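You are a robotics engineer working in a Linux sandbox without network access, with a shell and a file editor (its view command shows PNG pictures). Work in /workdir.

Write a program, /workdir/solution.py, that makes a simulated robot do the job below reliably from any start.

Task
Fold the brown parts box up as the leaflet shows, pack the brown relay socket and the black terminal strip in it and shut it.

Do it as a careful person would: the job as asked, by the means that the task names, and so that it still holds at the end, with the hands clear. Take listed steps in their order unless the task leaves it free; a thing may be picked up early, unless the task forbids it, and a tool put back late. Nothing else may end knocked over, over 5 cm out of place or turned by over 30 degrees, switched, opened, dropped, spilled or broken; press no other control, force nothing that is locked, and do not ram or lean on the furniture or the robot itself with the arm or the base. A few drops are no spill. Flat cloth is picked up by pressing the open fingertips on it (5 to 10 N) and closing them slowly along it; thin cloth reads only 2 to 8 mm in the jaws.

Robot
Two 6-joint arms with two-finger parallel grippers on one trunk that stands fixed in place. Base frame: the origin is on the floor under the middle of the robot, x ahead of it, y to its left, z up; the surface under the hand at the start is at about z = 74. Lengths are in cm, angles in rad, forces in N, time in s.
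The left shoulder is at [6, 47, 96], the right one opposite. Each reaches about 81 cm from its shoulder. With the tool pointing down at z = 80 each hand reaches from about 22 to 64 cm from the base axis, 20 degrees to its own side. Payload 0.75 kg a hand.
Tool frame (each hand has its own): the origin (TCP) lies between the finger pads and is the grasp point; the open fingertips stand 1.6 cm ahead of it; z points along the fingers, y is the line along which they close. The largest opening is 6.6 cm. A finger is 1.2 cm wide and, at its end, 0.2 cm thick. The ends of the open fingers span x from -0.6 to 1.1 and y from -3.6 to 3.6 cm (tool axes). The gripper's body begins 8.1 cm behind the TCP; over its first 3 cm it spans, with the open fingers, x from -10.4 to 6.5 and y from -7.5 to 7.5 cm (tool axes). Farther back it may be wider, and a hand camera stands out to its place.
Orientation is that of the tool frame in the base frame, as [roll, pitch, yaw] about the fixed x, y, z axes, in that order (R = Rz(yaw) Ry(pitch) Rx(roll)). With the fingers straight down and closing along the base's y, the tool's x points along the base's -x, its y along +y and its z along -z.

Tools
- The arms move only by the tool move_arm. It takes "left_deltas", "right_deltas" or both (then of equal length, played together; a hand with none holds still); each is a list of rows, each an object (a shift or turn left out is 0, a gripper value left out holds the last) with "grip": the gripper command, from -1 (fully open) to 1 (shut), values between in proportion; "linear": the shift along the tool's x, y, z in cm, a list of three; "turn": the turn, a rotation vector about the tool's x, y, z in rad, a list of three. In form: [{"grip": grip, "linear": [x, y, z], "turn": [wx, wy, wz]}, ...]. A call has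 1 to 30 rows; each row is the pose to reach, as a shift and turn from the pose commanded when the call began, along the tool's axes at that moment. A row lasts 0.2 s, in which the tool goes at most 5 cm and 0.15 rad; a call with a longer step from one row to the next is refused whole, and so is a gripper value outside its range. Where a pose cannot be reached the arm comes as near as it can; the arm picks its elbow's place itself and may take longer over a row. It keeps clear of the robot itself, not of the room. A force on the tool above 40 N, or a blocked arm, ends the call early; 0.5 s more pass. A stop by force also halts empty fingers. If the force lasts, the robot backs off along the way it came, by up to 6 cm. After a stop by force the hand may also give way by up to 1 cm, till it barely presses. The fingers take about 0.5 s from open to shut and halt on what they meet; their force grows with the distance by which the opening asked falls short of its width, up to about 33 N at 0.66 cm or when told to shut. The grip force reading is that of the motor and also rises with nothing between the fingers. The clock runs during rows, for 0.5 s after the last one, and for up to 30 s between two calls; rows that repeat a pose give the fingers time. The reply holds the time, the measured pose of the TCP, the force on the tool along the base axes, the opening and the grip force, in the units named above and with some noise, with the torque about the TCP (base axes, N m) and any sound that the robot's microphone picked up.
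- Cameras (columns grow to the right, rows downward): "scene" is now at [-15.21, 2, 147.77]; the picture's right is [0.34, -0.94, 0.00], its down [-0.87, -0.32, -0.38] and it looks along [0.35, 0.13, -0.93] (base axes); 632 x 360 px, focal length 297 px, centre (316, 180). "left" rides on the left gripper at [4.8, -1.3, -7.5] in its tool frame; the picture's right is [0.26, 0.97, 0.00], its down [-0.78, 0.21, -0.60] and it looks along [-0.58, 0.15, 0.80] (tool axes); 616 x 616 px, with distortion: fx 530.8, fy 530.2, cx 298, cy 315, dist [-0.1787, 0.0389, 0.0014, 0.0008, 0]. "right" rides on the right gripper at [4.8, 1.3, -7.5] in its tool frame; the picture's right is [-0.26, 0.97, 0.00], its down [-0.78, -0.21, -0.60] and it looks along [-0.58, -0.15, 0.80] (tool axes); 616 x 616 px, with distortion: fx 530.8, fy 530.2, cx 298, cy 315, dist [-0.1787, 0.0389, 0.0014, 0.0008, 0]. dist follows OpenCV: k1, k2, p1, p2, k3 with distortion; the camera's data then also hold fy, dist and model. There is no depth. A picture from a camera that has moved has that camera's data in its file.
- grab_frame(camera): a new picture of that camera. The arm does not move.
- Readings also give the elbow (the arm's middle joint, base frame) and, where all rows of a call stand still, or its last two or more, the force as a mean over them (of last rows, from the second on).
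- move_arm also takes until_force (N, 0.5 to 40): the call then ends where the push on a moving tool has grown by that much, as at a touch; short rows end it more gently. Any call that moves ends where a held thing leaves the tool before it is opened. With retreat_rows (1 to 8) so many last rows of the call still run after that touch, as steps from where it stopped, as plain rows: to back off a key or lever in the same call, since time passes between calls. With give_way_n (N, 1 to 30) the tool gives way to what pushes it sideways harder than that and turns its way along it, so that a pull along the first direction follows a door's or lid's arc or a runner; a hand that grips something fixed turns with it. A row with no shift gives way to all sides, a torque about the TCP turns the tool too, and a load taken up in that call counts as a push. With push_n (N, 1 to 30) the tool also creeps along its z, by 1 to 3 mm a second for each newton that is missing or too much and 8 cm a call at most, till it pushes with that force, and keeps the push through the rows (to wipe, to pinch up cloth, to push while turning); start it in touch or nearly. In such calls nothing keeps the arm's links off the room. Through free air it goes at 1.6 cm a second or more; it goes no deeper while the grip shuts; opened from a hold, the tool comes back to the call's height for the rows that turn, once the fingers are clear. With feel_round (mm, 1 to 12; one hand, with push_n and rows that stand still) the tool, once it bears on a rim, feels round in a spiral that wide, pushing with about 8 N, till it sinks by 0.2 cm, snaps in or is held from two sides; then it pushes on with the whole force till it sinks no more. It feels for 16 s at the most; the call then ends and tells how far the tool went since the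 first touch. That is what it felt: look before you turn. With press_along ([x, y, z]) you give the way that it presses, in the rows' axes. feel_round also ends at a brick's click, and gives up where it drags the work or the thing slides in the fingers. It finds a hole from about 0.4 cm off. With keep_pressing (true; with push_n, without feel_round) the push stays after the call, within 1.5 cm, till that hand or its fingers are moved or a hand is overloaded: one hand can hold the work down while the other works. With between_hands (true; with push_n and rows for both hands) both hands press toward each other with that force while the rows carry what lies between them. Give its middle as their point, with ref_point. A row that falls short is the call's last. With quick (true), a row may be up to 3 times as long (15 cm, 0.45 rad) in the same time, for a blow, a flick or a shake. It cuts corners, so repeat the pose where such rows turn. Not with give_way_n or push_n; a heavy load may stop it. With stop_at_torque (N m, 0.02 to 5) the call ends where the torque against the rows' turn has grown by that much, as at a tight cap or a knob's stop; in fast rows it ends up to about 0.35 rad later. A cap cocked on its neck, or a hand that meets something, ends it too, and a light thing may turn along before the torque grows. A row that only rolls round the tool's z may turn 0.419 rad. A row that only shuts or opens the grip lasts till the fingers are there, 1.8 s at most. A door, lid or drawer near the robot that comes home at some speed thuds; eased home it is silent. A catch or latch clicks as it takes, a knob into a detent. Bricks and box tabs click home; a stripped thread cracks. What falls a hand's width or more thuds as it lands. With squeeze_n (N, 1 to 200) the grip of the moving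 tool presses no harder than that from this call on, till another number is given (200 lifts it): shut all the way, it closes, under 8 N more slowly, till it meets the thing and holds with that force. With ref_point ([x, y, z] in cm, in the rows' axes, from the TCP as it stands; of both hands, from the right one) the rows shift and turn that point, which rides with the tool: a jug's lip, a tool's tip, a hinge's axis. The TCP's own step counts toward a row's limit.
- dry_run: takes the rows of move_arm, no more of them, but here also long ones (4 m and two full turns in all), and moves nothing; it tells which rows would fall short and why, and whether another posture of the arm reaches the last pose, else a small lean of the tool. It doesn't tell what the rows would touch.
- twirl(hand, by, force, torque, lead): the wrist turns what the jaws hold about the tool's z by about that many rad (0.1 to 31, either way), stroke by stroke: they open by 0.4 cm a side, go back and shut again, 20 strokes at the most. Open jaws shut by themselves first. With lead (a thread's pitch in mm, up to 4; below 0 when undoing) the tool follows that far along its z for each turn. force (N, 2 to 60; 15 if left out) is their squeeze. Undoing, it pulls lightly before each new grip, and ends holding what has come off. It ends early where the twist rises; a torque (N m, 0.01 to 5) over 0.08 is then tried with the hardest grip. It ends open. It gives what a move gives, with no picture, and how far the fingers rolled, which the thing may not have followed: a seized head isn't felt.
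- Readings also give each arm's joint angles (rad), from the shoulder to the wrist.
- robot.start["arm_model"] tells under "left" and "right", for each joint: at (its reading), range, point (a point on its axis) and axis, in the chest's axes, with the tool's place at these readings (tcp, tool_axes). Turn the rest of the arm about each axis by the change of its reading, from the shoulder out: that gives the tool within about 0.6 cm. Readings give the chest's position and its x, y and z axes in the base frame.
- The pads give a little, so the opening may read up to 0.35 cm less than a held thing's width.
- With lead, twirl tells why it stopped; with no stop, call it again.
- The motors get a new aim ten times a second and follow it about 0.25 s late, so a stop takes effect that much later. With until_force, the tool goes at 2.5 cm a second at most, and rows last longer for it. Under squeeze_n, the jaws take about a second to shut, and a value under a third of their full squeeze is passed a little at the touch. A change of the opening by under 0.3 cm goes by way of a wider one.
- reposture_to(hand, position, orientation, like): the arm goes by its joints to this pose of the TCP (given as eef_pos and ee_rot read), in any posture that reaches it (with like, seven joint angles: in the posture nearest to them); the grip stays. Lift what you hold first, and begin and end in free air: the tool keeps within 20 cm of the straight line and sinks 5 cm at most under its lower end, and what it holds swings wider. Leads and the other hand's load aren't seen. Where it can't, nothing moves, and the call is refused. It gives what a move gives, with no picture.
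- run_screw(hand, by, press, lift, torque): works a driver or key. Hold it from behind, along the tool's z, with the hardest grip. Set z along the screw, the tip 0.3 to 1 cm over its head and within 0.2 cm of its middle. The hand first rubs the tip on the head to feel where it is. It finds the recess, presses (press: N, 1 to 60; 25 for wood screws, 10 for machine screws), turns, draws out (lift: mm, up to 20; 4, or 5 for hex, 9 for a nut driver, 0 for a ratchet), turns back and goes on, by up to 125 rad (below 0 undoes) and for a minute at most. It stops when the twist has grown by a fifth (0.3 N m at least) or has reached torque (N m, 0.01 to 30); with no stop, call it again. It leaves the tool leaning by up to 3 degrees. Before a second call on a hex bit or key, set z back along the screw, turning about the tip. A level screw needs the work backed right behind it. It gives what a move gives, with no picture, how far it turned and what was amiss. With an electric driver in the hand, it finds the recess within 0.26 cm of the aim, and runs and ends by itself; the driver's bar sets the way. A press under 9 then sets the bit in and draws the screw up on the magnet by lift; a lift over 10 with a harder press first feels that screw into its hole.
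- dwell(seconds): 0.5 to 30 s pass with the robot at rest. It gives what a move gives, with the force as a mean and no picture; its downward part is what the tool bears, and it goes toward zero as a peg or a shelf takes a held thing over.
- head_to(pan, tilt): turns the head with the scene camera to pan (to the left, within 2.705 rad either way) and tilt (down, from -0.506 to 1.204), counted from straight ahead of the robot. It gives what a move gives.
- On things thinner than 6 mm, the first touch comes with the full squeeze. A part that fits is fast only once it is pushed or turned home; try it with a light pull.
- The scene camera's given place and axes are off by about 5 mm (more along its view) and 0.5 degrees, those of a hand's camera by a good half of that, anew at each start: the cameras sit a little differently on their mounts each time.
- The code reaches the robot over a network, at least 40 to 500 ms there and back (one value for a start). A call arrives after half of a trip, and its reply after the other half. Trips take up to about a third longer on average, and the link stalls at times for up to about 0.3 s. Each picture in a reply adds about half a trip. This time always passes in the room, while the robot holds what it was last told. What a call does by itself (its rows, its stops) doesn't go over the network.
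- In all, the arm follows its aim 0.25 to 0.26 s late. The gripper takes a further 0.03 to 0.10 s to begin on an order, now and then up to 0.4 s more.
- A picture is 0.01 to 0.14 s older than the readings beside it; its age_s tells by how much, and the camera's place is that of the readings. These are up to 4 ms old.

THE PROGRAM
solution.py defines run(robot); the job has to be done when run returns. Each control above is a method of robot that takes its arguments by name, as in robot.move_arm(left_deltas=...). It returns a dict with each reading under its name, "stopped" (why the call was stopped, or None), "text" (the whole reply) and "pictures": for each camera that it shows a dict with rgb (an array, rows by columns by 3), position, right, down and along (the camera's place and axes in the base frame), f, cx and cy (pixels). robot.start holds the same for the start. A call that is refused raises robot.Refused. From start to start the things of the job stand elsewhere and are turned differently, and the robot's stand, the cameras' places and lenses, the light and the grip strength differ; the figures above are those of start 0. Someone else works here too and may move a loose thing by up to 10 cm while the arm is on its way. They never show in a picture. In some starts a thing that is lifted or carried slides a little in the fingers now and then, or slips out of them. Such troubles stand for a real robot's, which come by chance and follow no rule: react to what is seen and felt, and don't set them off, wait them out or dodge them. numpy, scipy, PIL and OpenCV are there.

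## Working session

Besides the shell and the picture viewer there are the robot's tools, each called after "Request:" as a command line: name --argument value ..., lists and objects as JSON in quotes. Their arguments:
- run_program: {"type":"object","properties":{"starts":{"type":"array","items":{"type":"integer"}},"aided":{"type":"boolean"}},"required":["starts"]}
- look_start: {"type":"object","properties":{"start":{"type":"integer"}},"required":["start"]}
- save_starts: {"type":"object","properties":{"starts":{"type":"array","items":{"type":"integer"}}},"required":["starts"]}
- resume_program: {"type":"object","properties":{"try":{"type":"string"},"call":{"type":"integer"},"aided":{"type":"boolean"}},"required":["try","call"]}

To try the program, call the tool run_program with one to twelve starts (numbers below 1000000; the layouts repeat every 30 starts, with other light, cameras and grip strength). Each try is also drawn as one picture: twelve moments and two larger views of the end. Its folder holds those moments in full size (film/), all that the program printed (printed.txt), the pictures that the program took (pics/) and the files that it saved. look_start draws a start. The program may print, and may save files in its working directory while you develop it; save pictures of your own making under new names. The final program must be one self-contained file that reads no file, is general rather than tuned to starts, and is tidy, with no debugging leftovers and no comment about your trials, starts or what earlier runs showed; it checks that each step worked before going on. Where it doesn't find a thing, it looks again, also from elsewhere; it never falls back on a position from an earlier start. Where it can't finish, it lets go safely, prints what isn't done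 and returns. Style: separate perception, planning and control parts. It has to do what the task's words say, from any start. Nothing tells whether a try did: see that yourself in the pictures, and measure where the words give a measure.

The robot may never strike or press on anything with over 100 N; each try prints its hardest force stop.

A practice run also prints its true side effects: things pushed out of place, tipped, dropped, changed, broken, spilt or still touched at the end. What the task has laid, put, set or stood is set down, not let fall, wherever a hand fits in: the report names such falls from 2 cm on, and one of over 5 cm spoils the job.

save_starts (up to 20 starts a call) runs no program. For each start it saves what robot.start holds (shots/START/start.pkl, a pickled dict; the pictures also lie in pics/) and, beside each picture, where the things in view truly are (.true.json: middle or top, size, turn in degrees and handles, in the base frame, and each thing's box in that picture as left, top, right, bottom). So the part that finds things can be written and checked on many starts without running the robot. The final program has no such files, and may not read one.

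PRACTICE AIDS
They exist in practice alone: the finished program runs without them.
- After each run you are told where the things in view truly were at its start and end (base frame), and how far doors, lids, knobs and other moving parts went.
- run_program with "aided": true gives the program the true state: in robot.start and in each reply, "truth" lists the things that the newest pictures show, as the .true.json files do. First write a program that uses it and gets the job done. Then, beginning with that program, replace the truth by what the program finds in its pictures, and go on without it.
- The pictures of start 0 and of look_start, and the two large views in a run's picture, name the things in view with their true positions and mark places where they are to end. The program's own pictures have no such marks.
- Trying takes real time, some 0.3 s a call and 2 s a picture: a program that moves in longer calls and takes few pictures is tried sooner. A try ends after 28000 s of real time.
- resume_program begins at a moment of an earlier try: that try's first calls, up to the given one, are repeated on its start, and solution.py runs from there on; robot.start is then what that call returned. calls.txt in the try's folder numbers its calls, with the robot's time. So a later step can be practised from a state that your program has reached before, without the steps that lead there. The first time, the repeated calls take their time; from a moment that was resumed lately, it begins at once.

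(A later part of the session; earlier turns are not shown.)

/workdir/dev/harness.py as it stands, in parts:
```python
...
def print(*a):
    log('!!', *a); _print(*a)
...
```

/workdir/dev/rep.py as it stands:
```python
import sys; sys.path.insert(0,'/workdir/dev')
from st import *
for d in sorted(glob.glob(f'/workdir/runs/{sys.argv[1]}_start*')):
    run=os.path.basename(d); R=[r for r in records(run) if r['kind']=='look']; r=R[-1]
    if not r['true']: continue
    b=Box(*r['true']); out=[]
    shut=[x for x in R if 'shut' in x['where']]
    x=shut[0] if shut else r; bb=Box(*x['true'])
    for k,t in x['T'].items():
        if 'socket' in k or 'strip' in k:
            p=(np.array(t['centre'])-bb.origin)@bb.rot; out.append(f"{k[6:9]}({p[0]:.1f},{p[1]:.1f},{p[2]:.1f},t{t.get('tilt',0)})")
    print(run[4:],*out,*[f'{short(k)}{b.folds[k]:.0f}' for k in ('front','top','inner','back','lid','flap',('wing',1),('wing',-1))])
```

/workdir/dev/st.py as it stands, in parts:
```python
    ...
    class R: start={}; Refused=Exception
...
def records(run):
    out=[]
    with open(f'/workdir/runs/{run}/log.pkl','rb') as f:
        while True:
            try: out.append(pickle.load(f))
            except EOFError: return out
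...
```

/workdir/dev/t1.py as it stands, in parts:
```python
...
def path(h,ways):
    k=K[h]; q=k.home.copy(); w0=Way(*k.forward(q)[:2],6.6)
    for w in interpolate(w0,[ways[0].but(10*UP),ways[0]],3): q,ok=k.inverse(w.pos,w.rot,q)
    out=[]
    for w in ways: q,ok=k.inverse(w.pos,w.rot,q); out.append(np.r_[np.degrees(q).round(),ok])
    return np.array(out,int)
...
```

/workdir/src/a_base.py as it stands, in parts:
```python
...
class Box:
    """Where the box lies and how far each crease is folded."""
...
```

```bash
cd /workdir; sed -n '/== 6/,$p' runs/057_start0/log.txt | cut -c1-260; echo; sed -n '/== 8/,$p' runs/057_start25/log.txt | cut -c1-260
```

```text
== 6 raising the front wall call 206 t413
#210 t425 confirm<take (34.1-0.13,-18.6-0.18,90-0.3) 
#214 t429 raise_front (31.9-0.05,-18.8-0.12,91-1.2) 
#223 t449 raise_front (32.1-0.11,-19.0-0.13,91-0.5) fr38+1
#226 t454 raise_front (30.8-0.09,-9.8-0.18,91-0.1) fr38+2
== 7 rolling the inner wall over call 226 t454
#232 t468 confirm<roll_inner+l (31.0-0.16,-9.8-0.08,91-0.2) fr36+1
  >>[235] roll_inner stopped in row 11 (left hand): the held thing left the tool; the commanded pose is now the measured one
  >>[236] roll_inner stopped (left hand): the held thing left the tool; the commanded pose is now the measured one
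  >>[239] roll_inner stopped in row 1 (left hand): the held thing left the tool; the commanded pose is now the measured one
  >>[244] close_wall<roll_inner stopped in row 3 (left hand): the held thing left the tool; the commanded pose is now the measured one
  >>[249] close_wall<roll_inner stopped in row 2 (right hand): the force on the tool passed its limit at 40 N (the readings are from after the stop); the commanded pose is now the measured one
!! rolling the inner wall over: a move ended early: stopped in row 2 (right hand): the force on the tool passed its limit at 40 N (the readings are from after the stop); the commanded pose is now the measured one
  >>[258] withdraw heard: thud
#259 t511 review (28.3-0.05,-0.3-0.18,97-1.0) fr51-1 to56+23 in56-28
#261 t519 confirm<take (28.3-0.04,-0.3-0.18,97-1.0) to56+23 in56-28
#267 t527 bring<roll_inner (30.8-0.07,-9.9-0.18,90-0.1) to56+23 in56-28
#273 t541 confirm<roll_inner+l (30.9-0.03,-9.8-0.21,90-0.3) fr50-1 to56+23 in56-28
  >>[276] roll_inner stopped in row 10 (left hand): the force on the tool passed its limit at 40 N (the readings are from after the stop); the commanded pose is now the measured one
!! rolling the inner wall over: a move ended early: stopped in row 10 (left hand): the force on the tool passed its limit at 40 N (the readings are from after the stop); the commanded pose is now the measured one
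#286 t566 review (30.9-0.27,-12.8+1.25,87+0.2) fr50+18 to56-6 in56-15
#288 t571 confirm<take (30.9-0.15,-12.8+0.01,87-0.0) fr52+16 in54-13
#293 t577 bring<roll_inner (30.7-0.18,-10.0-0.01,91-0.1) fr52+16 in54-13
#299 t591 confirm<roll_inner+l (31.0-0.28,-9.8-0.12,91-0.1) fr51+0 in54-13
  >>[302] roll_inner stopped in row 10 (left hand): the force on the tool passed its limit at 40 N (the readings are from after the stop); the commanded pose is now the measured one
!! rolling the inner wall over: a move ended early: stopped in row 10 (left hand): the force on the tool passed its limit at 40 N (the readings are from after the stop); the commanded pose is now the measured one
#312 t616 review (31.0-0.15,-12.9-0.09,89-0.3) fr51+0 to55+12 in54-15
#314 t621 confirm<take (31.0-0.16,-12.9-0.10,89-0.3) to55+12 in54-15
#320 t628 bring<roll_inner (31.0-0.16,-10.0-0.19,91-0.9) to55+12 in54-15
#326 t641 confirm<roll_inner+l (31.1-0.11,-9.9-0.12,91-1.0) fr51-0 to55+12 in54-15
  >>[329] roll_inner stopped in row 10 (left hand): the force on the tool passed its limit at 40 N (the readings are from after the stop); the commanded pose is now the measured one
!! rolling the inner wall over: a move ended early: stopped in row 10 (left hand): the force on the tool passed its limit at 40 N (the readings are from after the stop); the commanded pose is now the measured one
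#339 t666 review (31.0-0.18,-13.0-0.05,89-0.5) fr51+2 to55-3 in54-5
!! Not done from 7 rolling the inner wall over

== 8 raising the back wall call 258 t562
#262 t570 confirm<take (30.5-0.02,-10.0+0.08,91-0.5) to80+10 in99-9
#266 t576 raise_back (35.5+0.03,-10.0-0.01,90+0.1) to81+9 in99-9
#273 t591 confirm<hold_wall (35.6+0.16,-9.9+0.03,90+1.0) to81+9 in98-8
#280 t615 raise_back (35.7+0.07,-9.9+0.17,91-0.7,tilt1) ba-0+46 li31+1
== 9 folding a wing call 280 t615
#288 t663 fold_wing (35.7+0.05,-9.7+0.03,91-1.0) ba-0+40 li28-4 fl-21+11 wN92-3
== 10 folding a wing call 288 t663
#295 t708 fold_wing (35.6-0.09,-9.8+0.10,90-0.9) ba-0+37 li27-6 fl-22+13 wF77+0
#301 t746 fold_wing (35.4-0.08,-9.8+0.01,89-0.7) ba-0+37 li23-5 fl-21+9 wF75+0
#309 t787 fold_wing (35.2-0.03,-9.9+0.11,88-0.6) ba-0+30 li26-2 fl-19+4 wF75-1
#315 t826 fold_wing (35.0-0.09,-9.9+0.08,87-1.0) ba-0+32 li23-4 fl-21+9 wF75-1
!! Not done from 10 folding a wing
```

```bash
cd /workdir; awk '$1>=228 && $1<=260' runs/057_start0/moves.txt | cut -c1-200; echo; awk '$1>=260 && $1<=290' runs/057_start25/moves.txt | cut -c1-200; echo;  grep -A8 "== 8" runs/057_start27/log.txt | cut -c1-200; grep raise_back runs/057_start27/moves.txt | cut -c1-200
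```

```text
228 hold<roll_inner r tip[ 30.7 -14.4  74.6] e[-0.12  0.06  0.18] r[-0.   0.1  0.3] F[-1.8, 1.1, 11.2] g0.79 f0.1
229 hold<roll_inner r tip[ 30.7 -14.4  74.6] e[-0.12  0.04  0.01] r[-0.2 -0.   0.4] F[0.8, 3.4, 6.8] g0.79 f0.2
230 roll_inner l tip[29.2 12.7 83.7] e[-0.11  0.1  -0.15] r[0.2 0.3 0.1] F[2.7, -2.8, -2.7] g6.57 f0.0
233 roll_inner l tip[29.6 10.9 78.6] e[0.01 0.01 0.02] r[ 0.2 -0.1 -0. ] F[-1.1, 2.0, 1.4] g6.57 f0.1
234 roll_inner l tip[30.1 -3.  79.7] e[0.37 0.14 0.17] r[-0.1  0.2  0.4] F[-1.3, 6.7, 4.8] g5.94 f0.1
238 roll_inner r tip[ 30.9 -14.6  74.6] e[ 0.08 -0.12  0.01] r[-0.  -0.2  0.4] F[-1.8, -5.9, 20.1] g0.76 f0.3
242 roll_inner r tip[ 30.9 -14.6  74.6] e[ 0.07 -0.1   0.02] r[-0.  -0.6  0.5] F[2.2, 0.5, 15.0] g0.77 f0.0
243 roll_inner l tip[30.1 -3.8 76.2] e[ 0.33 -0.3   0.6 ] r[-1.  -0.3  0.4] F[-1.6, 4.2, 3.6] g2.97 f1.7
243 roll_inner l tip[30.1 -3.8 76.2] e[ 0.33 -0.3   0.6 ] r[-1.  -0.3  0.4] F[-1.6, 4.2, 3.6] g2.97 f1.7
243 roll_inner l tip[30.1 -3.8 76.2] e[ 0.33 -0.3   0.6 ] r[-1.  -0.3  0.4] F[-1.6, 4.2, 3.6] g2.97 f1.7
247 close_wall<roll_inner r tip[ 30.9 -14.5  74.6] e[ 0.12 -0.06 -0.02] r[-0.2 -0.1 -0.3] F[-1.0, -0.1, 12.0] g0.77 f0.0
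248 close_wall<roll_inner l tip[29.8 -3.6 75. ] e[ 0.05 -0.11  0.11] r[-0.4 -0.2 -0.1] F[-0.3, -1.2, 6.2] g2.8 f2.2
248 close_wall<roll_inner l tip[29.8 -3.6 75. ] e[ 0.05 -0.11  0.11] r[-0.4 -0.2 -0.1] F[-0.3, -1.2, 6.2] g2.8 f2.2
252 close_wall<roll_inner r tip[ 30.9 -14.5  74.7] e[0.1  0.01 0.06] r[-0.  -0.3  0.1] F[1.1, 3.1, 11.2] g0.76 f0.0
252 close_wall<roll_inner l tip[29.6 -3.5 75.4] e[-0.06 -0.23  0.07] r[-0.3  0.1  0.1] F[0.7, -4.7, -2.2] g1.68 f9.3
253 withdraw r tip[ 30.9 -14.5  74.8] e[ 0.16 -0.06  0.18] r[ 0.2 -0.1 -0.3] F[2.4, 0.0, 7.4] g1.72 f0.1
254 back_off<withdraw r tip[ 27.  -21.6  87.8] e[-0.05  0.03 -0.16] r[-0.1  0.2 -0. ] F[2.1, 1.5, -1.5] g1.96 f0.0
255 withdraw r tip[ 25.8 -46.9  98.4] e[0.04 0.11 0.02] r[ 0.  -0.1 -0.1] F[-0.7, 0.9, -2.1] g6.6 f0.1
256 withdraw l tip[29.5 -3.4 75.4] e[-0.12 -0.15  0.04] r[-0.1  0.1 -0.2] F[1.5, -4.2, 0.4] g2.85 f1.0
257 back_off<withdraw l tip[26.1  4.4 88. ] e[ 0.03  0.01 -0.04] r[-0.  -0.1 -0.1] F[2.5, -4.6, -2.2] g2.82 f1.7
258 withdraw l tip[25.7 45.  98.3] e[-0.02  0.04 -0.06] r[ 0.2  0.3 -0.1] F[2.4, -0.6, 0.0] g6.6 f0.0
260 take<carry r tip[37.2 -1.4 84.4] e[-0.16  0.1   0.02] r[-0.2  0.1  0.2] F[-4.3, -5.6, -0.3] g3.0 f0.1

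260 clear<raise_back r tip[ 25.7 -46.9  98.3] e[ 0.02  0.13 -0.06] r[ 0.1  0.1 -0.1] F[2.9, 0.5, 1.2] g6.6 f0.1
261 take<raise_back l tip[29.  -2.3 83.4] e[ 0.1   0.14 -0.06] r[0.1 0.  0. ] F[0.3, -1.0, 0.8] g2.98 f0.1
263 take<raise_back l tip[29.  -2.5 76.4] e[ 0.06  0.12 -0.06] r[0.1 0.2 0.2] F[1.0, -0.5, 0.9] g2.98 f0.0
264 take<raise_back l tip[29.  -2.4 76.2] e[ 0.07  0.18 -0.28] r[0.3 0.1 0.1] F[0.4, 0.0, 4.6] g0.81 f33.2
265 take<raise_back l tip[34.  -2.6 76.4] e[-0.    0.1  -0.12] r[0.2 0.2 0.1] F[-2.4, 5.4, 0.8] g0.81 f32.6
267 raise_back r tip[ 38.3 -43.6  78. ] e[ 0.16 -0.03  0.1 ] r[ 0.1  0.3 -0.2] F[-2.7, 1.4, 2.8] g6.6 f0.1
268 raise_back l tip[33.9 -2.2 76.3] e[-0.08  0.09 -0.23] r[0.3 0.3 0.1] F[3.5, -6.1, -1.6] g0.81 f33.3
269 raise_back r tip[ 37.9 -37.5  78. ] e[-0.16  0.06  0.02] r[-0.1  0.3  0.2] F[3.4, -0.3, -3.6] g6.6 f0.0
270 raise_back l tip[34.1 -2.5 76.4] e[ 0.09  0.16 -0.05] r[-0.3  0.2  0.1] F[-1.8, 6.4, 0.6] g0.81 f32.8
271 let_go<raise_back l tip[33.9 -2.8 83.5] e[-0.08 -0.08  0.01] r[-0.3  0.   0. ] F[0.1, -0.7, -1.6] g3.06 f0.0
272 hold_wall<raise_back l tip[32.5 -2.8 85.7] e[-0.06  0.24 -0.29] r[ 0.4  0.3 -0.1] F[2.9, -3.6, -2.4] g0.0 f23.2
274 hold_wall<raise_back l tip[32.6 -3.2 80.7] e[0.01 0.09 0.06] r[ 0.2  0.2 -0.1] F[-1.9, 1.9, 2.6] g0.0 f23.9
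275 hold_wall<raise_back l tip[32.7 -3.4 79.8] e[ 0.07 -0.04 -0.07] r[ 0.6 -0.6 -0.4] F[-0.4, -0.3, 14.4] g0.0 f23.6
277 raise_back r tip[38.2 -2.2 88.1] e[ 0.06 -0.21 -0.26] r[-0.5  0.5 -0.2] F[-1.6, -3.4, 1.7] g3.57 f0.1
279 raise_back r tip[ 38.5 -27.3  99.4] e[-0.02 -0.19 -0.01] r[-0.2 -0.  -0.2] F[0.2, 0.1, -2.8] g4.98 f0.1
281 swing<fold_wing r tip[ 23.6 -23.6  88.9] e[-0.18 -0.22  0.19] r[ 0.1  0.4 -0.4] F[-1.0, 1.1, 0.4] g3.97 f0.0
282 swing<fold_wing r tip[ 23.7 -23.3  88.4] e[ 0.01  0.06 -0.27] r[-0.3 -0.   0.4] F[-0.2, -3.4, -0.3] g3.97 f0.1
283 swing<fold_wing r tip[ 23.9 -23.4  88.6] e[ 0.14 -0.02 -0.16] r[-0.5 -0.3  0. ] F[-0.2, 0.1, -1.8] g3.97 f0.0
284 swing<fold_wing r tip[ 23.8 -23.3  88.7] e[ 0.1   0.06 -0.04] r[-0.2 -0.1  0.3] F[0.0, 0.4, 0.9] g0.18 f33.7
285 swing<fold_wing r tip[ 29.8 -22.   88.9] e[-0.62  0.05 -0.12] r[-0.6  0.5  2.6] F[0.4, 1.3, 3.4] g0.2 f33.5
287 swing<fold_wing r tip[ 27.2 -18.1  95.1] e[-0.11  0.15 -0.04] r[0.1 0.1 0.1] F[-0.4, -0.1, -2.1] g2.47 f0.1
289 swing<fold_wing r tip[ 47.6 -26.2  87.3] e[-0.23  0.03 -0.13] r[0.  0.2 0. ] F[7.7, 2.3, -0.7] g4.03 f0.1
290 swing<fold_wing r tip[ 47.8 -26.3  87.6] e[-0.04 -0.05  0.15] r[ 0.1 -0.2 -0. ] F[-7.2, -1.6, 0.8] g4.03 f0.2

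== 8 raising the back wall call 228 t440
#232 t447 confirm<take (31.3-0.03,-9.6+0.04,90-0.4) to80+10 in99-9
#237 t452 raise_back (35.8+0.22,-10.0-0.05,90-0.3) to80+10 in100-10
#244 t465 confirm<hold_wall (35.9+0.08,-9.7+0.05,90+0.4) to80+10 in99-9
#252 t488 raise_back (35.9+0.02,-9.7+0.07,90-0.3) ba46+2 li31-1
== 9 folding a wing call 252 t488
#259 t533 fold_wing (35.9+0.06,-9.6+0.03,90-0.8) ba41+2 li29-4 fl-20+11 wN92-1
== 10 folding a wing call 259 t533
#266 t576 fold_wing (35.7+0.05,-9.7+0.03,89-0.7) ba33-1 li26+0 fl-21+5 wF93-1
229 clear<raise_back r tip[ 31.  -14.3  83.5] e[ 0.14 -0.21  0.07] r[ 0.1  0.2 -0.7] F[-0.7, -0.3, -2.1] g0.78 f0.0
230 clear<raise_back r tip[ 25.6 -47.1  98.3] e[-0.12 -0.07 -0.07] r[ 0.1 -0.   0.1] F[2.8, 1.2, 0.8] g6.54 f0.0
231 take<raise_back l tip[29.6 -2.1 83.4] e[-0.17 -0.03 -0.06] r[ 0.3 -0.2 -0.2] F[-2.9, 7.2, 0.6] g2.99 f0.0
233 take<raise_back l tip[29.7 -2.3 76.4] e[-0.13 -0.03 -0.1 ] r[0.  0.1 0. ] F[-0.7, -1.4, 1.4] g2.99 f0.0
234 take<raise_back l tip[29.7 -2.1 76.1] e[-0.12  0.07 -0.41] r[0.3 0.2 0.2] F[-1.5, 1.6, 1.9] g0.82 f33.3
235 take<raise_back l tip[34.  -2.4 76.3] e[-0.01  0.24 -0.18] r[ 0.3  0.2 -0. ] F[-3.9, 6.5, 0.0] g0.82 f33.0
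236 take<raise_back l tip[34.1 -2.6 76.5] e[ 0.13  0.03 -0.03] r[0.1 0.  0.2] F[-1.3, 2.7, 0.2] g0.82 f33.0
238 raise_back r tip[ 38.6 -43.7  78. ] e[ 0.2  -0.09  0.07] r[-0.   0.1  0.1] F[-3.1, 1.2, 2.3] g6.54 f0.1
239 raise_back l tip[34.  -2.1 76.3] e[-0.01  0.19 -0.2 ] r[0.5 0.1 0.4] F[2.9, -5.8, -3.4] g0.82 f32.6
240 raise_back r tip[ 38.4 -37.8  77.9] e[-0.04 -0.18 -0.05] r[-0.  0.  0.] F[3.1, -1.2, -2.9] g6.54 f0.0
241 raise_back l tip[34.2 -2.5 76.4] e[ 0.2   0.21 -0.11] r[-0.   0.1  0.2] F[-3.1, 7.0, 0.4] g0.82 f33.0
242 let_go<raise_back l tip[34.1 -2.8 83.7] e[ 0.06 -0.12  0.18] r[ 0.  -0.1 -0.2] F[0.1, -0.7, -2.7] g3.04 f0.1
243 hold_wall<raise_back l tip[33.  -2.9 85.9] e[-0.09  0.15 -0.12] r[ 0.4  0.1 -0.1] F[2.6, -4.8, -2.4] g0.0 f23.3
245 hold_wall<raise_back l tip[33.1 -2.9 80.4] e[ 0.18  0.17 -0.16] r[ 0.1  0.2 -0.1] F[-2.4, 4.3, 3.0] g0.0 f23.3
246 hold_wall<raise_back l tip[32.7 -3.2 80.5] e[-0.19 -0.12 -0.09] r[ 0.2 -0.2  0.1] F[3.2, -3.4, -3.6] g0.0 f24.4
247 hold_wall<raise_back l tip[32.7 -3.2 79.9] e[-0.26 -0.18 -0.03] r[ 0.4 -0.3 -0.4] F[-0.1, -0.4, 16.5] g0.0 f23.9
249 raise_back r tip[38.4 -2.  88.1] e[-0.02 -0.28 -0.21] r[-0.4  0.1 -0.3] F[1.0, -0.8, 1.9] g3.64 f0.5
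251 raise_back r tip[ 38.8 -26.8  99.3] e[ 0.21  0.09 -0.04] r[-0.  -0.1 -0.2] F[0.6, -0.8, -2.3] g5.06 f0.0
```

View /workdir/runs/057_start25/film.png

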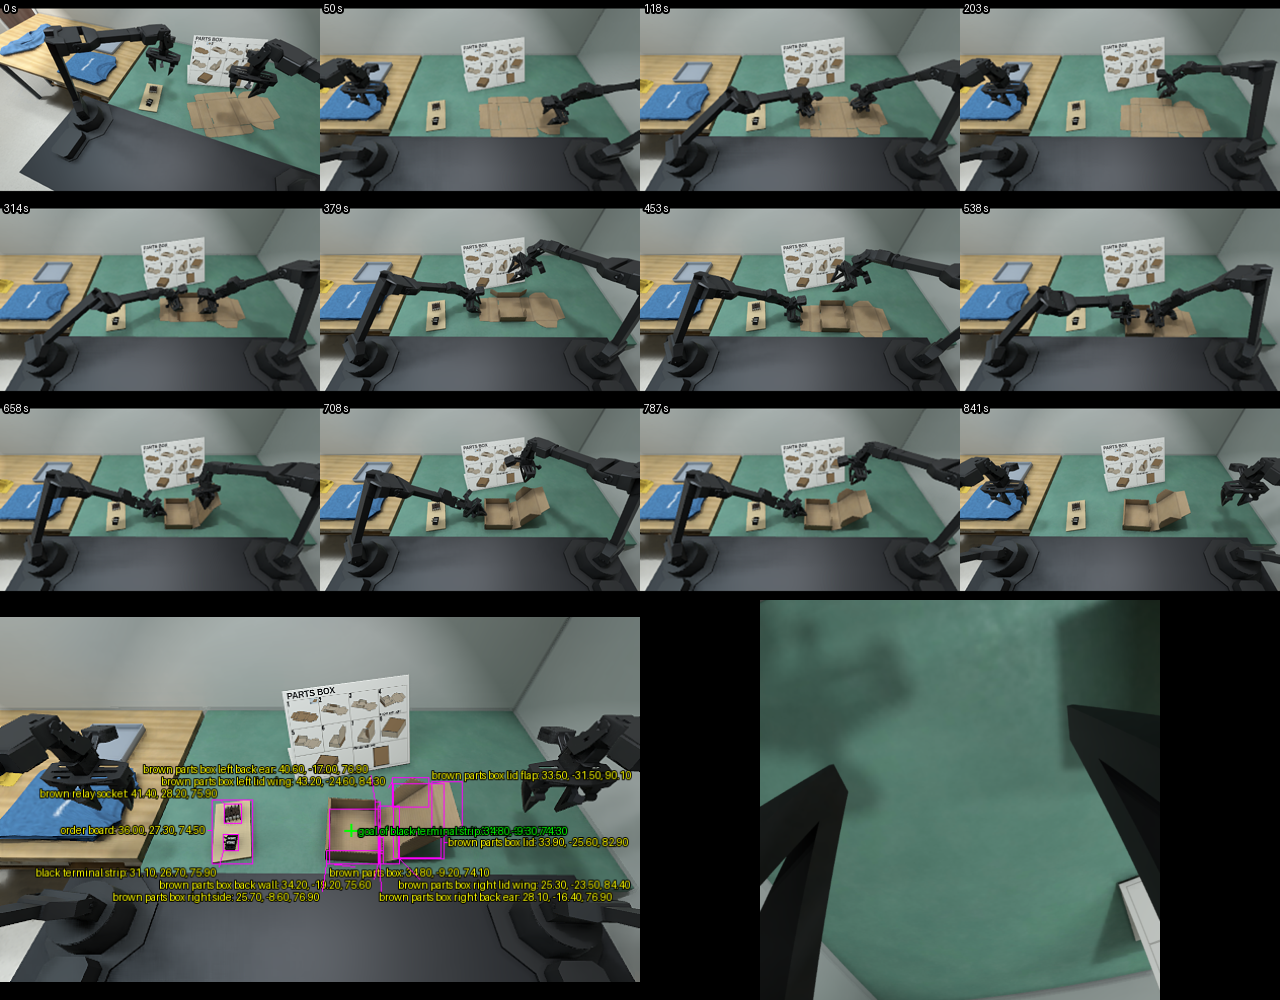

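```bash
cd /workdir; awk '$1>=289 && $1<=316' runs/057_start25/moves.txt | cut -c1-200; echo;  grep fold_wing runs/057_start27/moves.txt | cut -c1-200; for d in runs/05[567]_start*; do echo $d $(grep "^#.* fold_wing" $d/log.txt | sed 's/.*) //' | tr '\n' '|'); done
```

```text
289 swing<fold_wing r tip[ 47.6 -26.2  87.3] e[-0.23  0.03 -0.13] r[0.  0.2 0. ] F[7.7, 2.3, -0.7] g4.03 f0.1
290 swing<fold_wing r tip[ 47.8 -26.3  87.6] e[-0.04 -0.05  0.15] r[ 0.1 -0.2 -0. ] F[-7.2, -1.6, 0.8] g4.03 f0.2
291 swing<fold_wing r tip[ 47.8 -26.3  87.6] e[-0.01 -0.07  0.13] r[ 0.2 -0.1 -0. ] F[-6.2, -1.6, 0.3] g0.17 f32.4
292 swing<fold_wing r tip[ 41.3 -25.5  88.1] e[ 0.22 -0.44  0.04] r[ 0.2  0.2 -1. ] F[5.6, 2.7, -0.8] g0.18 f32.9
294 swing<fold_wing r tip[ 44.3 -23.   94.9] e[ 0.02 -0.1  -0.07] r[-0.1  0.3  0.2] F[-0.2, -0.5, -2.3] g2.49 f0.1
296 swing<fold_wing r tip[ 44.8 -24.8  88.4] e[ 0.1   0.03 -0.01] r[-0.1  0.1  0.1] F[1.2, 0.3, 2.1] g4.0 f0.0
297 swing<fold_wing r tip[ 44.8 -24.8  88.2] e[ 0.11  0.03 -0.18] r[ 0.  -0.   0.3] F[2.5, -0.4, 3.3] g0.19 f33.6
298 swing<fold_wing r tip[ 40.9 -27.   87.1] e[ 0.29 -0.45 -0.17] r[ 0.3  0.8 -1.3] F[5.1, 1.8, -0.7] g0.19 f32.9
300 swing<fold_wing r tip[ 43.9 -25.1  94.4] e[ 0.1   0.12 -0.  ] r[-0.1 -0.1 -0.1] F[-0.2, -0.3, -1.1] g2.47 f0.0
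302 swing<fold_wing r tip[ 44.3 -25.3  88.2] e[-0.03  0.27 -0.06] r[ 0.   0.3 -0.1] F[1.3, 0.1, 2.0] g3.98 f0.1
303 swing<fold_wing r tip[ 44.2 -25.5  87.8] e[-0.11  0.05 -0.39] r[-0.2 -0.   0.3] F[5.7, 2.0, -0.5] g3.98 f0.1
304 swing<fold_wing r tip[ 44.2 -25.8  88.2] e[-0.07 -0.21 -0.08] r[-0.1  0.4 -0.1] F[0.6, 0.5, -1.8] g3.98 f0.0
305 swing<fold_wing r tip[ 44.4 -25.8  88.3] e[ 0.08 -0.24  0.08] r[ 0.1  0.1 -0.4] F[1.2, 0.9, 0.4] g0.17 f33.1
306 swing<fold_wing r tip[ 40.4 -27.7  87. ] e[ 0.24 -0.56 -0.09] r[-0.1  0.3 -1.4] F[4.5, 0.6, -0.4] g0.18 f33.3
308 swing<fold_wing r tip[ 43.2 -26.4  94.2] e[-0.13 -0.22 -0.02] r[ 0.3 -0.2 -0. ] F[-0.7, -0.4, -1.9] g2.48 f0.2
310 swing<fold_wing r tip[ 43.9 -26.4  87.5] e[-0.07 -0.14 -0.17] r[0.1 0.2 0.1] F[2.2, 1.0, 2.2] g4.0 f0.0
311 swing<fold_wing r tip[ 43.9 -26.4  87.3] e[-0.08 -0.12 -0.34] r[-0.1  0.   0.3] F[2.6, 0.7, 2.7] g0.19 f33.2
312 swing<fold_wing r tip[ 40.  -28.2  86.3] e[ 0.24 -0.5  -0.11] r[ 0.3  0.7 -1.5] F[6.2, 1.5, -1.5] g0.22 f32.6
314 swing<fold_wing r tip[ 43.  -27.1  93.8] e[ 0.14 -0.11  0.11] r[-0.2  0.1  0.1] F[-0.3, 0.6, -3.3] g2.47 f0.1
316 withdraw r tip[ 43.1 -27.1  94. ] e[ 0.19 -0.14  0.32] r[-0.2 -0.1 -0. ] F[-0.2, 0.9, -2.5] g3.66 f0.0

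253 swing<fold_wing r tip[ 23.4 -23.1  88.6] e[-0.31  0.08 -0.19] r[-0.2  0.2 -0.1] F[-0.4, 0.5, 2.2] g4.02 f0.0
254 swing<fold_wing r tip[ 23.9 -23.2  88.7] e[ 0.14 -0.03 -0.09] r[ 0.  -0.1  0.2] F[0.5, 3.1, -0.7] g4.02 f0.1
255 swing<fold_wing r tip[ 23.9 -23.4  88.7] e[ 0.16 -0.17 -0.15] r[ 0.1 -0.1  0.1] F[-0.1, -0.5, 0.2] g0.17 f33.2
256 swing<fold_wing r tip[ 29.9 -21.9  88.9] e[-0.56  0.02 -0.19] r[-0.6  0.6  2.4] F[1.1, 1.2, 2.6] g0.21 f32.9
258 swing<fold_wing r tip[ 27.3 -18.2  95.2] e[-0.07 -0.02 -0.12] r[ 0.   0.2 -0. ] F[-0.1, 0.5, -2.3] g2.52 f0.1
260 swing<fold_wing r tip[ 47.7 -25.9  88. ] e[-0.18 -0.35  0.07] r[-0.2  0.1  0.4] F[8.1, 1.8, -1.0] g3.99 f0.1
261 swing<fold_wing r tip[ 47.8 -25.7  88. ] e[-0.05 -0.12  0.07] r[ 0.2 -0.3 -0.2] F[-6.8, -3.2, 0.6] g3.99 f0.2
262 swing<fold_wing r tip[ 47.8 -25.6  87.9] e[-0.02 -0.1  -0.02] r[ 0.1 -0.2 -0.3] F[-2.3, -1.1, 2.3] g0.18 f32.8
263 swing<fold_wing r tip[ 41.3 -24.5  88.4] e[ 0.19 -0.32  0.04] r[ 0.2  0.5 -1.5] F[5.5, 2.9, -1.0] g0.19 f32.8
265 swing<fold_wing r tip[ 44.2 -21.7  95.3] e[-0.04 -0.02  0.16] r[0.1 0.1 0. ] F[0.1, -0.2, -2.2] g2.43 f0.1
runs/055_start1 ba-1+39 li28-2 fl-15+8 wN89-2|ba-1+32 li23+1 fl-16+5 wF89+0|
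runs/055_start10 ba37+2 li29-3 fl-10+5 wN90-3|ba33+2 li26-3 fl-11+5 wF72-0|ba32-0 li29+1 fl-11+1 wF89-2|
runs/055_start11 ba38+2 li28-3 fl-15+6 wN89-3|ba32+0 li25-1 fl-16+6 wF89-0|
runs/055_start12 ba40+3 li29-5 fl-14+10 wN89-1|ba33+3 li25-5 fl-14+12 wF89-2|
runs/055_start14 ba-1+43 li28-3 fl-15+6 wN88-2|ba-1+35 li26-0 fl-16+5 wF89-2|
runs/055_start15 ba0+41 li28-5 fl-13+11 wN89-2|ba0+36 li30-4 fl-11+8 wF88+1|
runs/055_start16 ba39+2 li28-3 fl-14+8 wN89-4|ba32-3 li25+4 fl-13-0 wF90-1|
runs/055_start21 ba37+2 li29-3 fl-13+8 wN90-2|ba33+0 li23-0 fl-14+2 wF89-1|
runs/055_start3 ba-1+40 li29-1 fl-14+4 wN88-3|ba-1+35 li27-0 fl-12+2 wF72-10|ba-1+35 li24-2 fl-16+7 wF72-4|ba-1+33 li23+1 fl-16+1 wF90-2|
runs/055_start5 ba46-5 li29-2 fl-14+8 wN87-3|ba46-10 li27-3 fl-14+8 wF90-0|
runs/055_start7 ba40+2 li28-3 fl-15+8 wN88+1|ba33-1 li26+0 fl-16+3 wF90-2|
runs/055_start8 ba46-9 li27-1 fl-15+6 wN88-5|ba46-15 li23+1 fl-15+0 wF89-0|
runs/056_start0 ba-0+39 li28-2 fl-12+6 wN89-1|ba-0+34 li23-1 fl-13+5 wF88-1|
runs/056_start13 ba39+3 li29-5 fl-12+9 wN90-2|ba33-0 li25-0 fl-16+4 wF89-1|
runs/056_start18
runs/056_start19 ba38+6 li28-8 fl-15+11 wN89-3|ba33+3 li25-5 fl-16+10 wF89-0|
runs/056_start2 ba47-7 li30-3 fl-14+5 wN90+1|ba47-13 li26-1 fl-14+5 wF88-0|
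runs/056_start20 ba39-1 li29-0 fl-15+6 wN89-3|ba32-0 li25-2 fl-16+9 wF89-3|
runs/056_start22 ba38+3 li27-4 fl-14+8 wN89-2|ba32+3 li25-5 fl-16+11 wF89-1|
runs/056_start23 ba46-4 li27-8 fl-16+13 wN89-4|ba46-11 li24-5 fl-16+5 wF88-0|
runs/056_start25 ba-1+40 li29-4 fl-15+9 wN88-3|ba-1+35 li24-1 fl-12+2 wF87-1|
runs/056_start26 ba-0+42 li28-6 fl-15+13 wN88-3|ba-0+38 li25-6 fl-15+9 wF89+2|
runs/056_start27 ba38+2 li28-4 fl-15+11 wN89-0|ba34+1 li24-2 fl-16+6 wF88-0|
runs/056_start28 ba38+2 li28-3 fl-15+11 wN89-2|ba33+2 li26-3 fl-17+5 wF88-0|
runs/057_start0
runs/057_start18 ba0+42 li28-6 fl-20+13 wN92-2|ba0+32 li25-1 fl-22+6 wF93-1|
runs/057_start22 ba39+3 li27-5 fl-20+14 wN92-1|ba32+2 li24-2 fl-20+5 wF92+1|
runs/057_start25 ba-0+40 li28-4 fl-21+11 wN92-3|ba-0+37 li27-6 fl-22+13 wF77+0|ba-0+37 li23-5 fl-21+9 wF75+0|ba-0+30 li26-2 fl-19+4 wF75-1|ba-0+32 li23-4 fl-21+9 wF75-1|
runs/057_start27 ba41+2 li29-4 fl-20+11 wN92-1|ba33-1 li26+0 fl-21+5 wF93-1|
runs/057_start4 ba46-10 li28+0 fl-21+8 wN92-3|ba46-17 li23+3 fl-22+6 wF92-6|
```

```bash
cd /workdir; for s in 27 18; do sed -n '/== 14/,$p' runs/057_start$s/log.txt | cut -c1-150; done; grep -h -B1 -A6 "cannot reach" runs/057_start18/log.txt | cut -c1-200; python3 dev/rep.py 057
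```

```text
== 14 shutting the lid call 316 t658
#317 t658 shut (35.5+0.06,-9.5-0.10,89-0.4) ba29+1 li29-3 fl54+13
#319 t662 confirm<hold_wall (35.5+0.06,-9.5-0.04,89-0.4) fl54+13
   probe#325 r e[-0.3  0.3  0.1] F[-0.2, 0.1, -2.4] (35.6,-9.5,89,t0) ba29 li29 fl54 wN92 wF93 sN90 sF90 eNb85 eFb87
   probe#327 r e[0.1 0.  0. ] F[2.3, 0.5, 2.1] (35.6,-9.5,89,t0) ba29 li29 fl54 wN92 wF93 sN90 sF90 eNb85 eFb87
#328 t678 confirm<shut (35.6+0.06,-9.5-0.09,89-0.1) fl54+13
   probe#330 r e[-0.3 -0.1 -0.2] F[-0.7, 0.1, 2.5] (35.6,-9.5,89,t0) ba29 li29 fl54 wN92 wF93 sN90 sF90 eNb85 eFb87
   probe#332 r e[ 0.  -0.1 -0. ] F[-2.0, -4.3, -0.9] (35.6,-9.5,89,t0) ba85 li36 fl54 wN92 wF93 sN90 sF90 eNb89 eFb89
   probe#334 r e[-0.  -0.2 -0.1] F[0.2, -2.3, -1.2] (35.6,-9.5,89,t0) ba90 li58 fl53 wN92 wF93 sN90 sF90 eNb90 eFb90
   probe#336 r e[ 0.  -0.1  0. ] F[-2.6, -3.8, 3.5] (35.6,-9.5,89,t0) ba90 li58 fl53 wN92 wF93 sN90 sF90 eNb90 eFb90
#337 t690 shut (35.6+0.07,-9.5-0.08,89+0.3) ba90+1 li58-1 fl53-2
   probe#339 l e[-0.2 -0.1  0.1] F[-2.6, 4.5, 0.8] (35.6,-9.4,90,t0) ba90 li58 fl53 wN92 wF93 sN90 sF90 eNb90 eFb90
   probe#341 r e[0.1 0.2 0.1] F[-3.9, -6.0, 7.4] (35.8,-9.2,89,t0) ba90 li56 fl102 wN92 wF93 sN90 sF90 eNb90 eFb90
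   probe#343 r e[0.2 0.1 0.6] F[-3.6, -6.5, 9.7] (35.8,-8.7,90,t0) ba90 li67 fl102 wN92 wF93 sN90 sF90 eNb90 eFb90
   probe#345 r e[0.2 0.1 0.3] F[0.5, -4.0, 16.0] (35.8,-8.7,90,t0) ba89 li72 fl102 wN92 wF93 sN90 sF90 eNb90 eFb90
   probe#347 r e[ 0.2 -0.1 -0.1] F[1.4, -2.7, 13.8] (35.8,-8.8,90,t0) ba86 li79 fl102 wN92 wF93 sN90 sF90 eNb89 eFb89
   probe#349 r e[ 0.1 -0.1 -0.1] F[3.7, -1.7, 5.8] (35.7,-8.9,90,t0) ba86 li79 fl102 wN92 wF92 sN90 sF90 eNb89 eFb89
   probe#351 r e[-0.  -0.1 -0.2] F[-2.3, -4.2, 4.3] (35.6,-9.0,89,t0) ba87 li81 fl94 wN92 wF92 sN90 sF90 eNb89 eFb89
   probe#353 r e[-0.2 -0.1 -0.3] F[-4.0, -6.6, 13.2] (35.4,-9.2,89,t0) ba90 li92 fl88 wN92 wF92 sN90 sF90 eNb90 eFb90
   probe#355 l e[-0.4 -0.2 -0.1] F[-2.9, 4.1, 2.2] (35.4,-9.2,89,t0) ba90 li92 fl88 wN92 wF92 sN90 sF90 eNb90 eFb90
   probe#357 l e[-0.4 -0.2 -0.4] F[1.9, -4.3, 7.4] (35.5,-9.2,89,t0) ba90 li92 fl88 wN92 wF92 sN90 sF90 eNb90 eFb90
   probe#359 l e[-0.4 -0.2 -0. ] F[-2.6, 6.0, 16.7] (35.5,-9.2,89,t0) ba90 li93 fl88 wN92 wF92 sN90 sF90 eNb90 eFb90
   probe#362 r e[-0.  -0.3 -0.3] F[1.9, 1.9, -1.3] (35.5,-9.2,89,t0) ba89 li93 fl88 wN92 wF92 sN90 sF90 eNb90 eFb90
#366 t736 shut (35.5+0.09,-9.2-0.17,89+0.3) ba88+3 li94-7 fl88-10
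!! DONE
== 14 shutting the lid call 352 t707
#353 t707 shut (36.1-0.32,-9.6-0.32,89-0.4) ba28+5 li30-7 fl53+16
#355 t711 confirm<hold_wall (36.1-0.32,-9.6-0.34,89-0.4) fl53+16
   probe#361 r e[-0.1  0.1  0.1] F[1.1, 0.6, -2.1] (36.3,-9.5,90,t0) ba28 li30 fl53 wN92 wF93 sN90 sF90 eNb84 eFb84
   probe#363 r e[ 0.1  0.1 -0. ] F[3.0, 0.1, 1.4] (36.3,-9.5,90,t0) ba28 li30 fl53 wN92 wF93 sN90 sF90 eNb84 eFb84
#364 t727 confirm<shut (36.3-0.34,-9.5-0.40,90-1.1) fl53+16
   probe#366 r e[-0.3  0.1 -0.1] F[-0.7, -1.0, 1.6] (36.3,-9.5,90,t0) ba28 li29 fl53 wN92 wF93 sN90 sF90 eNb84 eFb84
   probe#368 r e[ 0.1 -0.1 -0. ] F[-1.7, -3.3, 2.8] (36.3,-9.5,90,t0) ba81 li36 fl53 wN92 wF93 sN90 sF90 eNb89 eFb89
   probe#370 r e[ 0.  -0.1 -0. ] F[-0.7, -2.7, -0.4] (36.3,-9.5,90,t0) ba90 li56 fl53 wN92 wF93 sN90 sF90 eNb90 eFb90
#371 t737 shut (36.3-0.32,-9.5-0.39,90-0.8) ba90+3 li56-3 fl53-1
   probe#373 l e[-0.1  0.  -0.1] F[-2.7, 3.5, 0.7] (36.3,-9.4,90,t0) ba90 li56 fl53 wN92 wF93 sN90 sF90 eNb90 eFb90
   probe#375 r e[0.2 0.2 0.3] F[-0.2, -5.0, 5.6] (36.5,-9.0,90,t0) ba90 li50 fl100 wN92 wF93 sN90 sF90 eNb90 eFb90
   probe#377 r e[ 0.3 -0.   0.5] F[-3.3, -6.3, 8.0] (36.6,-8.9,90,t0) ba90 li66 fl112 wN92 wF93 sN90 sF90 eNb90 eFb90
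   probe#379 r e[0.3 0.1 0.3] F[2.0, -5.0, 14.5] (36.6,-8.9,90,t0) ba90 li68 fl112 wN92 wF93 sN90 sF90 eNb90 eFb90
   probe#381 r e[0.3 0.1 0.2] F[2.3, -5.9, 17.0] (36.5,-8.9,90,t0) ba90 li71 fl110 wN92 wF93 sN90 sF90 eNb90 eFb90
   probe#383 r e[ 0.1 -0.1 -0.3] F[4.0, -3.6, 12.1] (36.4,-8.9,90,t0) ba87 li80 fl110 wN92 wF93 sN90 sF90 eNb89 eFb89
   probe#385 r e[-0.4 -0.3 -1. ] F[-1.1, -2.9, 2.8] (36.0,-9.2,89,t0) ba88 li90 fl90 wN92 wF92 sN90 sF90 eNb90 eFb90
   probe#387 r e[-0.4 -0.1 -0.3] F[-5.5, -6.9, 14.5] (36.1,-9.0,89,t0) ba90 li92 fl88 wN92 wF92 sN90 sF90 eNb90 eFb90
   probe#389 l e[-0.1 -0.1  0. ] F[-2.3, 2.7, 1.7] (36.1,-9.0,89,t0) ba90 li92 fl88 wN92 wF92 sN90 sF90 eNb90 eFb90
   probe#391 l e[-0.1  0.1 -0.5] F[-1.1, 0.7, 9.8] (36.1,-9.0,90,t0) ba90 li92 fl88 wN92 wF92 sN90 sF90 eNb90 eFb90
   probe#393 l e[-0.  -0.1 -0. ] F[-2.7, 6.4, 17.4] (36.1,-9.0,90,t0) ba90 li92 fl88 wN92 wF92 sN90 sF90 eNb90 eFb90
   probe#396 r e[-0.3 -0.  -0.4] F[3.6, 3.2, -1.9] (36.2,-9.0,90,t0) ba89 li93 fl88 wN92 wF92 sN90 sF90 eNb90 eFb90
#400 t781 shut (36.2-0.32,-9.0-0.37,90-0.4) ba88+4 li94-10 fl88-7
!! DONE
#16 t23 drag<bring (33.7+0.26,-18.8+0.84,96-0.1) 
!! lining the blank up: the left hand cannot reach
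#23 t35 review (33.8+0.26,-18.7+0.80,96+0.0) 
#25 t40 confirm<drag (33.8+0.29,-18.7+0.82,96+0.1) 
#34 t50 drag<bring (34.4+0.17,-19.9+0.78,91+0.3) 
#36 t52 bring<calibrate (34.4+0.16,-19.9+0.79,91+0.4) 
#38 t57 calibrate (34.4+0.15,-19.9+0.78,91+0.3) 
   scene [ 0.29  0.42 -0.53] [-0.01  0.36 -0.02] []
start0 rel(50.4,3.3,1.9,t0) ter(42.7,-3.8,1.9,t0) fr51 to55 in54 ba0 li-0 fl0 wN0 wF0
start18 rel(0.5,3.3,1.2,t0) ter(0.3,-3.3,1.2,t0) fr90 to92 in87 ba88 li94 fl88 wN92 wF92
start22 rel(0.4,3.4,1.2,t0) ter(0.2,-3.2,1.2,t0) fr90 to94 in85 ba88 li95 fl85 wN91 wF91
start25 rel(38.4,-4.4,1.9,t0) ter(36.3,5.8,1.9,t0) fr90 to92 in88 ba-0 li23 fl-21 wN92 wF75
start27 rel(0.2,3.3,1.2,t0) ter(0.5,-3.6,1.2,t0) fr90 to94 in85 ba88 li94 fl88 wN92 wF92
start4 rel(0.2,-3.3,1.2,t0) ter(0.1,3.2,1.2,t0) fr90 to95 in84 ba88 li95 fl88 wN92 wF92
```

```bash
cd /workdir; grep -h "stopped (" runs/05[567]_start*/log.txt | cut -c1-110 | sed 's/>>\[[0-9]*\]//' | sort | uniq -c; echo; grep -h "stopped in" runs/05[567]_start*/log.txt | grep -v '^!!' | sed 's/>>\[[0-9]*\]//; s/in row [0-9]*//' | cut -c1-100 | sort | uniq -c; echo; grep -h '^!!' runs/05[567]_start*/log.txt | cut -c1-90 | sed 's/in row [0-9]*//' | sort | uniq -c; python3 - <<'E'
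import sys; sys.path.insert(0,'/workdir/dev')
from st import *
for d in sorted(glob.glob('/workdir/runs/05[67]_start*')):
    run=os.path.basename(d); R=[r for r in records(run) if r['kind']=='look' and 'shut' in r['where']]
    if R: print(run,[round(Box(*r['true']).folds['side',-1],1) for r in R[:3]],[round(Box(*r['true']).folds['side',1],1) for r in R[:3]])
E
```

```text
      9    roll_inner stopped (left hand): the held thing left the tool; the commanded pose is now the measured
      1    swing<fold_flap stopped (right hand): the held thing left the tool; the commanded pose is now the me
      1    turn_ears stopped (right hand): the held thing left the tool; the commanded pose is now the measured

     11    close_wall<roll_inner stopped  (left hand): the held thing left the tool; the commanded pose is n
      1    close_wall<roll_inner stopped  (right hand): the force on the tool passed its limit at 40 N (the 
      1    drag<bring stopped  (right hand): the force on the tool passed its limit at 40 N (the readings ar
      1    fold_over<raise_side stopped  (right hand): the force on the tool passed its limit at 40 N (the r
      3    roll_inner stopped  (left hand): the force on the tool passed its limit at 40 N (the readings are
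     40    roll_inner stopped  (left hand): the held thing left the tool; the commanded pose is now the meas
      2    swing<fold_flap stopped  (right hand): the held thing left the tool; the commanded pose is now th
     46    turn_ears stopped  (right hand): the held thing left the tool; the commanded pose is now the meas
      1    withdraw stopped  (left hand): the held thing left the tool; the commanded pose is now the measur

     24 !! DONE
      1 !! Not done from 1 lining the blank up
      1 !! Not done from 10 folding a wing
      3 !! Not done from 14 shutting the lid
      1 !! Not done from 7 rolling the inner wall over
      1 !! lining the blank up: a move ended early: out of reach
      1 !! lining the blank up: a move ended early: stopped  (right hand): the force on th
      4 !! lining the blank up: it is out of reach
      1 !! lining the blank up: the left hand cannot reach
      5 !! packing a part: the part has been moved
      1 !! packing a part: the part has slipped out
      1 !! raising a side: a move ended early: stopped  (right hand): the force on the too
     12 !! raising a side: it has sprung flat again
      3 !! rolling the inner wall over: a move ended early: stopped  (left hand): the for
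      1 !! rolling the inner wall over: a move ended early: stopped  (right hand): the for
      9 !! shutting the lid: the wings do not go in
056_start0 [91.1, 91.1, 91.0] [90.1, 90.1, 90.1]
056_start13 [89.9, 89.9, 89.9] [90.0, 90.0, 89.9]
056_start19 [90.3, 90.3, 90.2] [89.9, 89.9, 89.8]
056_start2 [90.7, 90.7, 90.6] [89.8, 89.8, 89.8]
056_start20 [90.0, 90.0, 89.8] [90.1, 90.1, 90.1]
056_start22 [91.3, 91.3, 91.2] [89.9, 89.8, 89.8]
056_start23 [89.4, 89.4, 89.7] [89.4, 89.6, 89.7]
056_start25 [90.7, 90.7, 90.2] [90.0, 90.0, 90.0]
056_start26 [89.7, 89.7, 89.7] [89.9, 89.9, 89.9]
056_start27 [91.2, 91.2, 91.2] [89.9, 89.9, 89.9]
056_start28 [89.9, 89.9, 89.8] [89.6, 89.8, 89.8]
057_start18 [89.4, 89.5, 89.5] [89.4, 89.5, 89.5]
057_start22 [90.2, 89.7, 89.7] [89.9, 89.9, 89.8]
057_start27 [91.0, 89.8, 89.8] [89.7, 89.8, 89.8]
057_start4 [90.4, 89.8, 89.8] [90.3, 90.3, 90.3]
```

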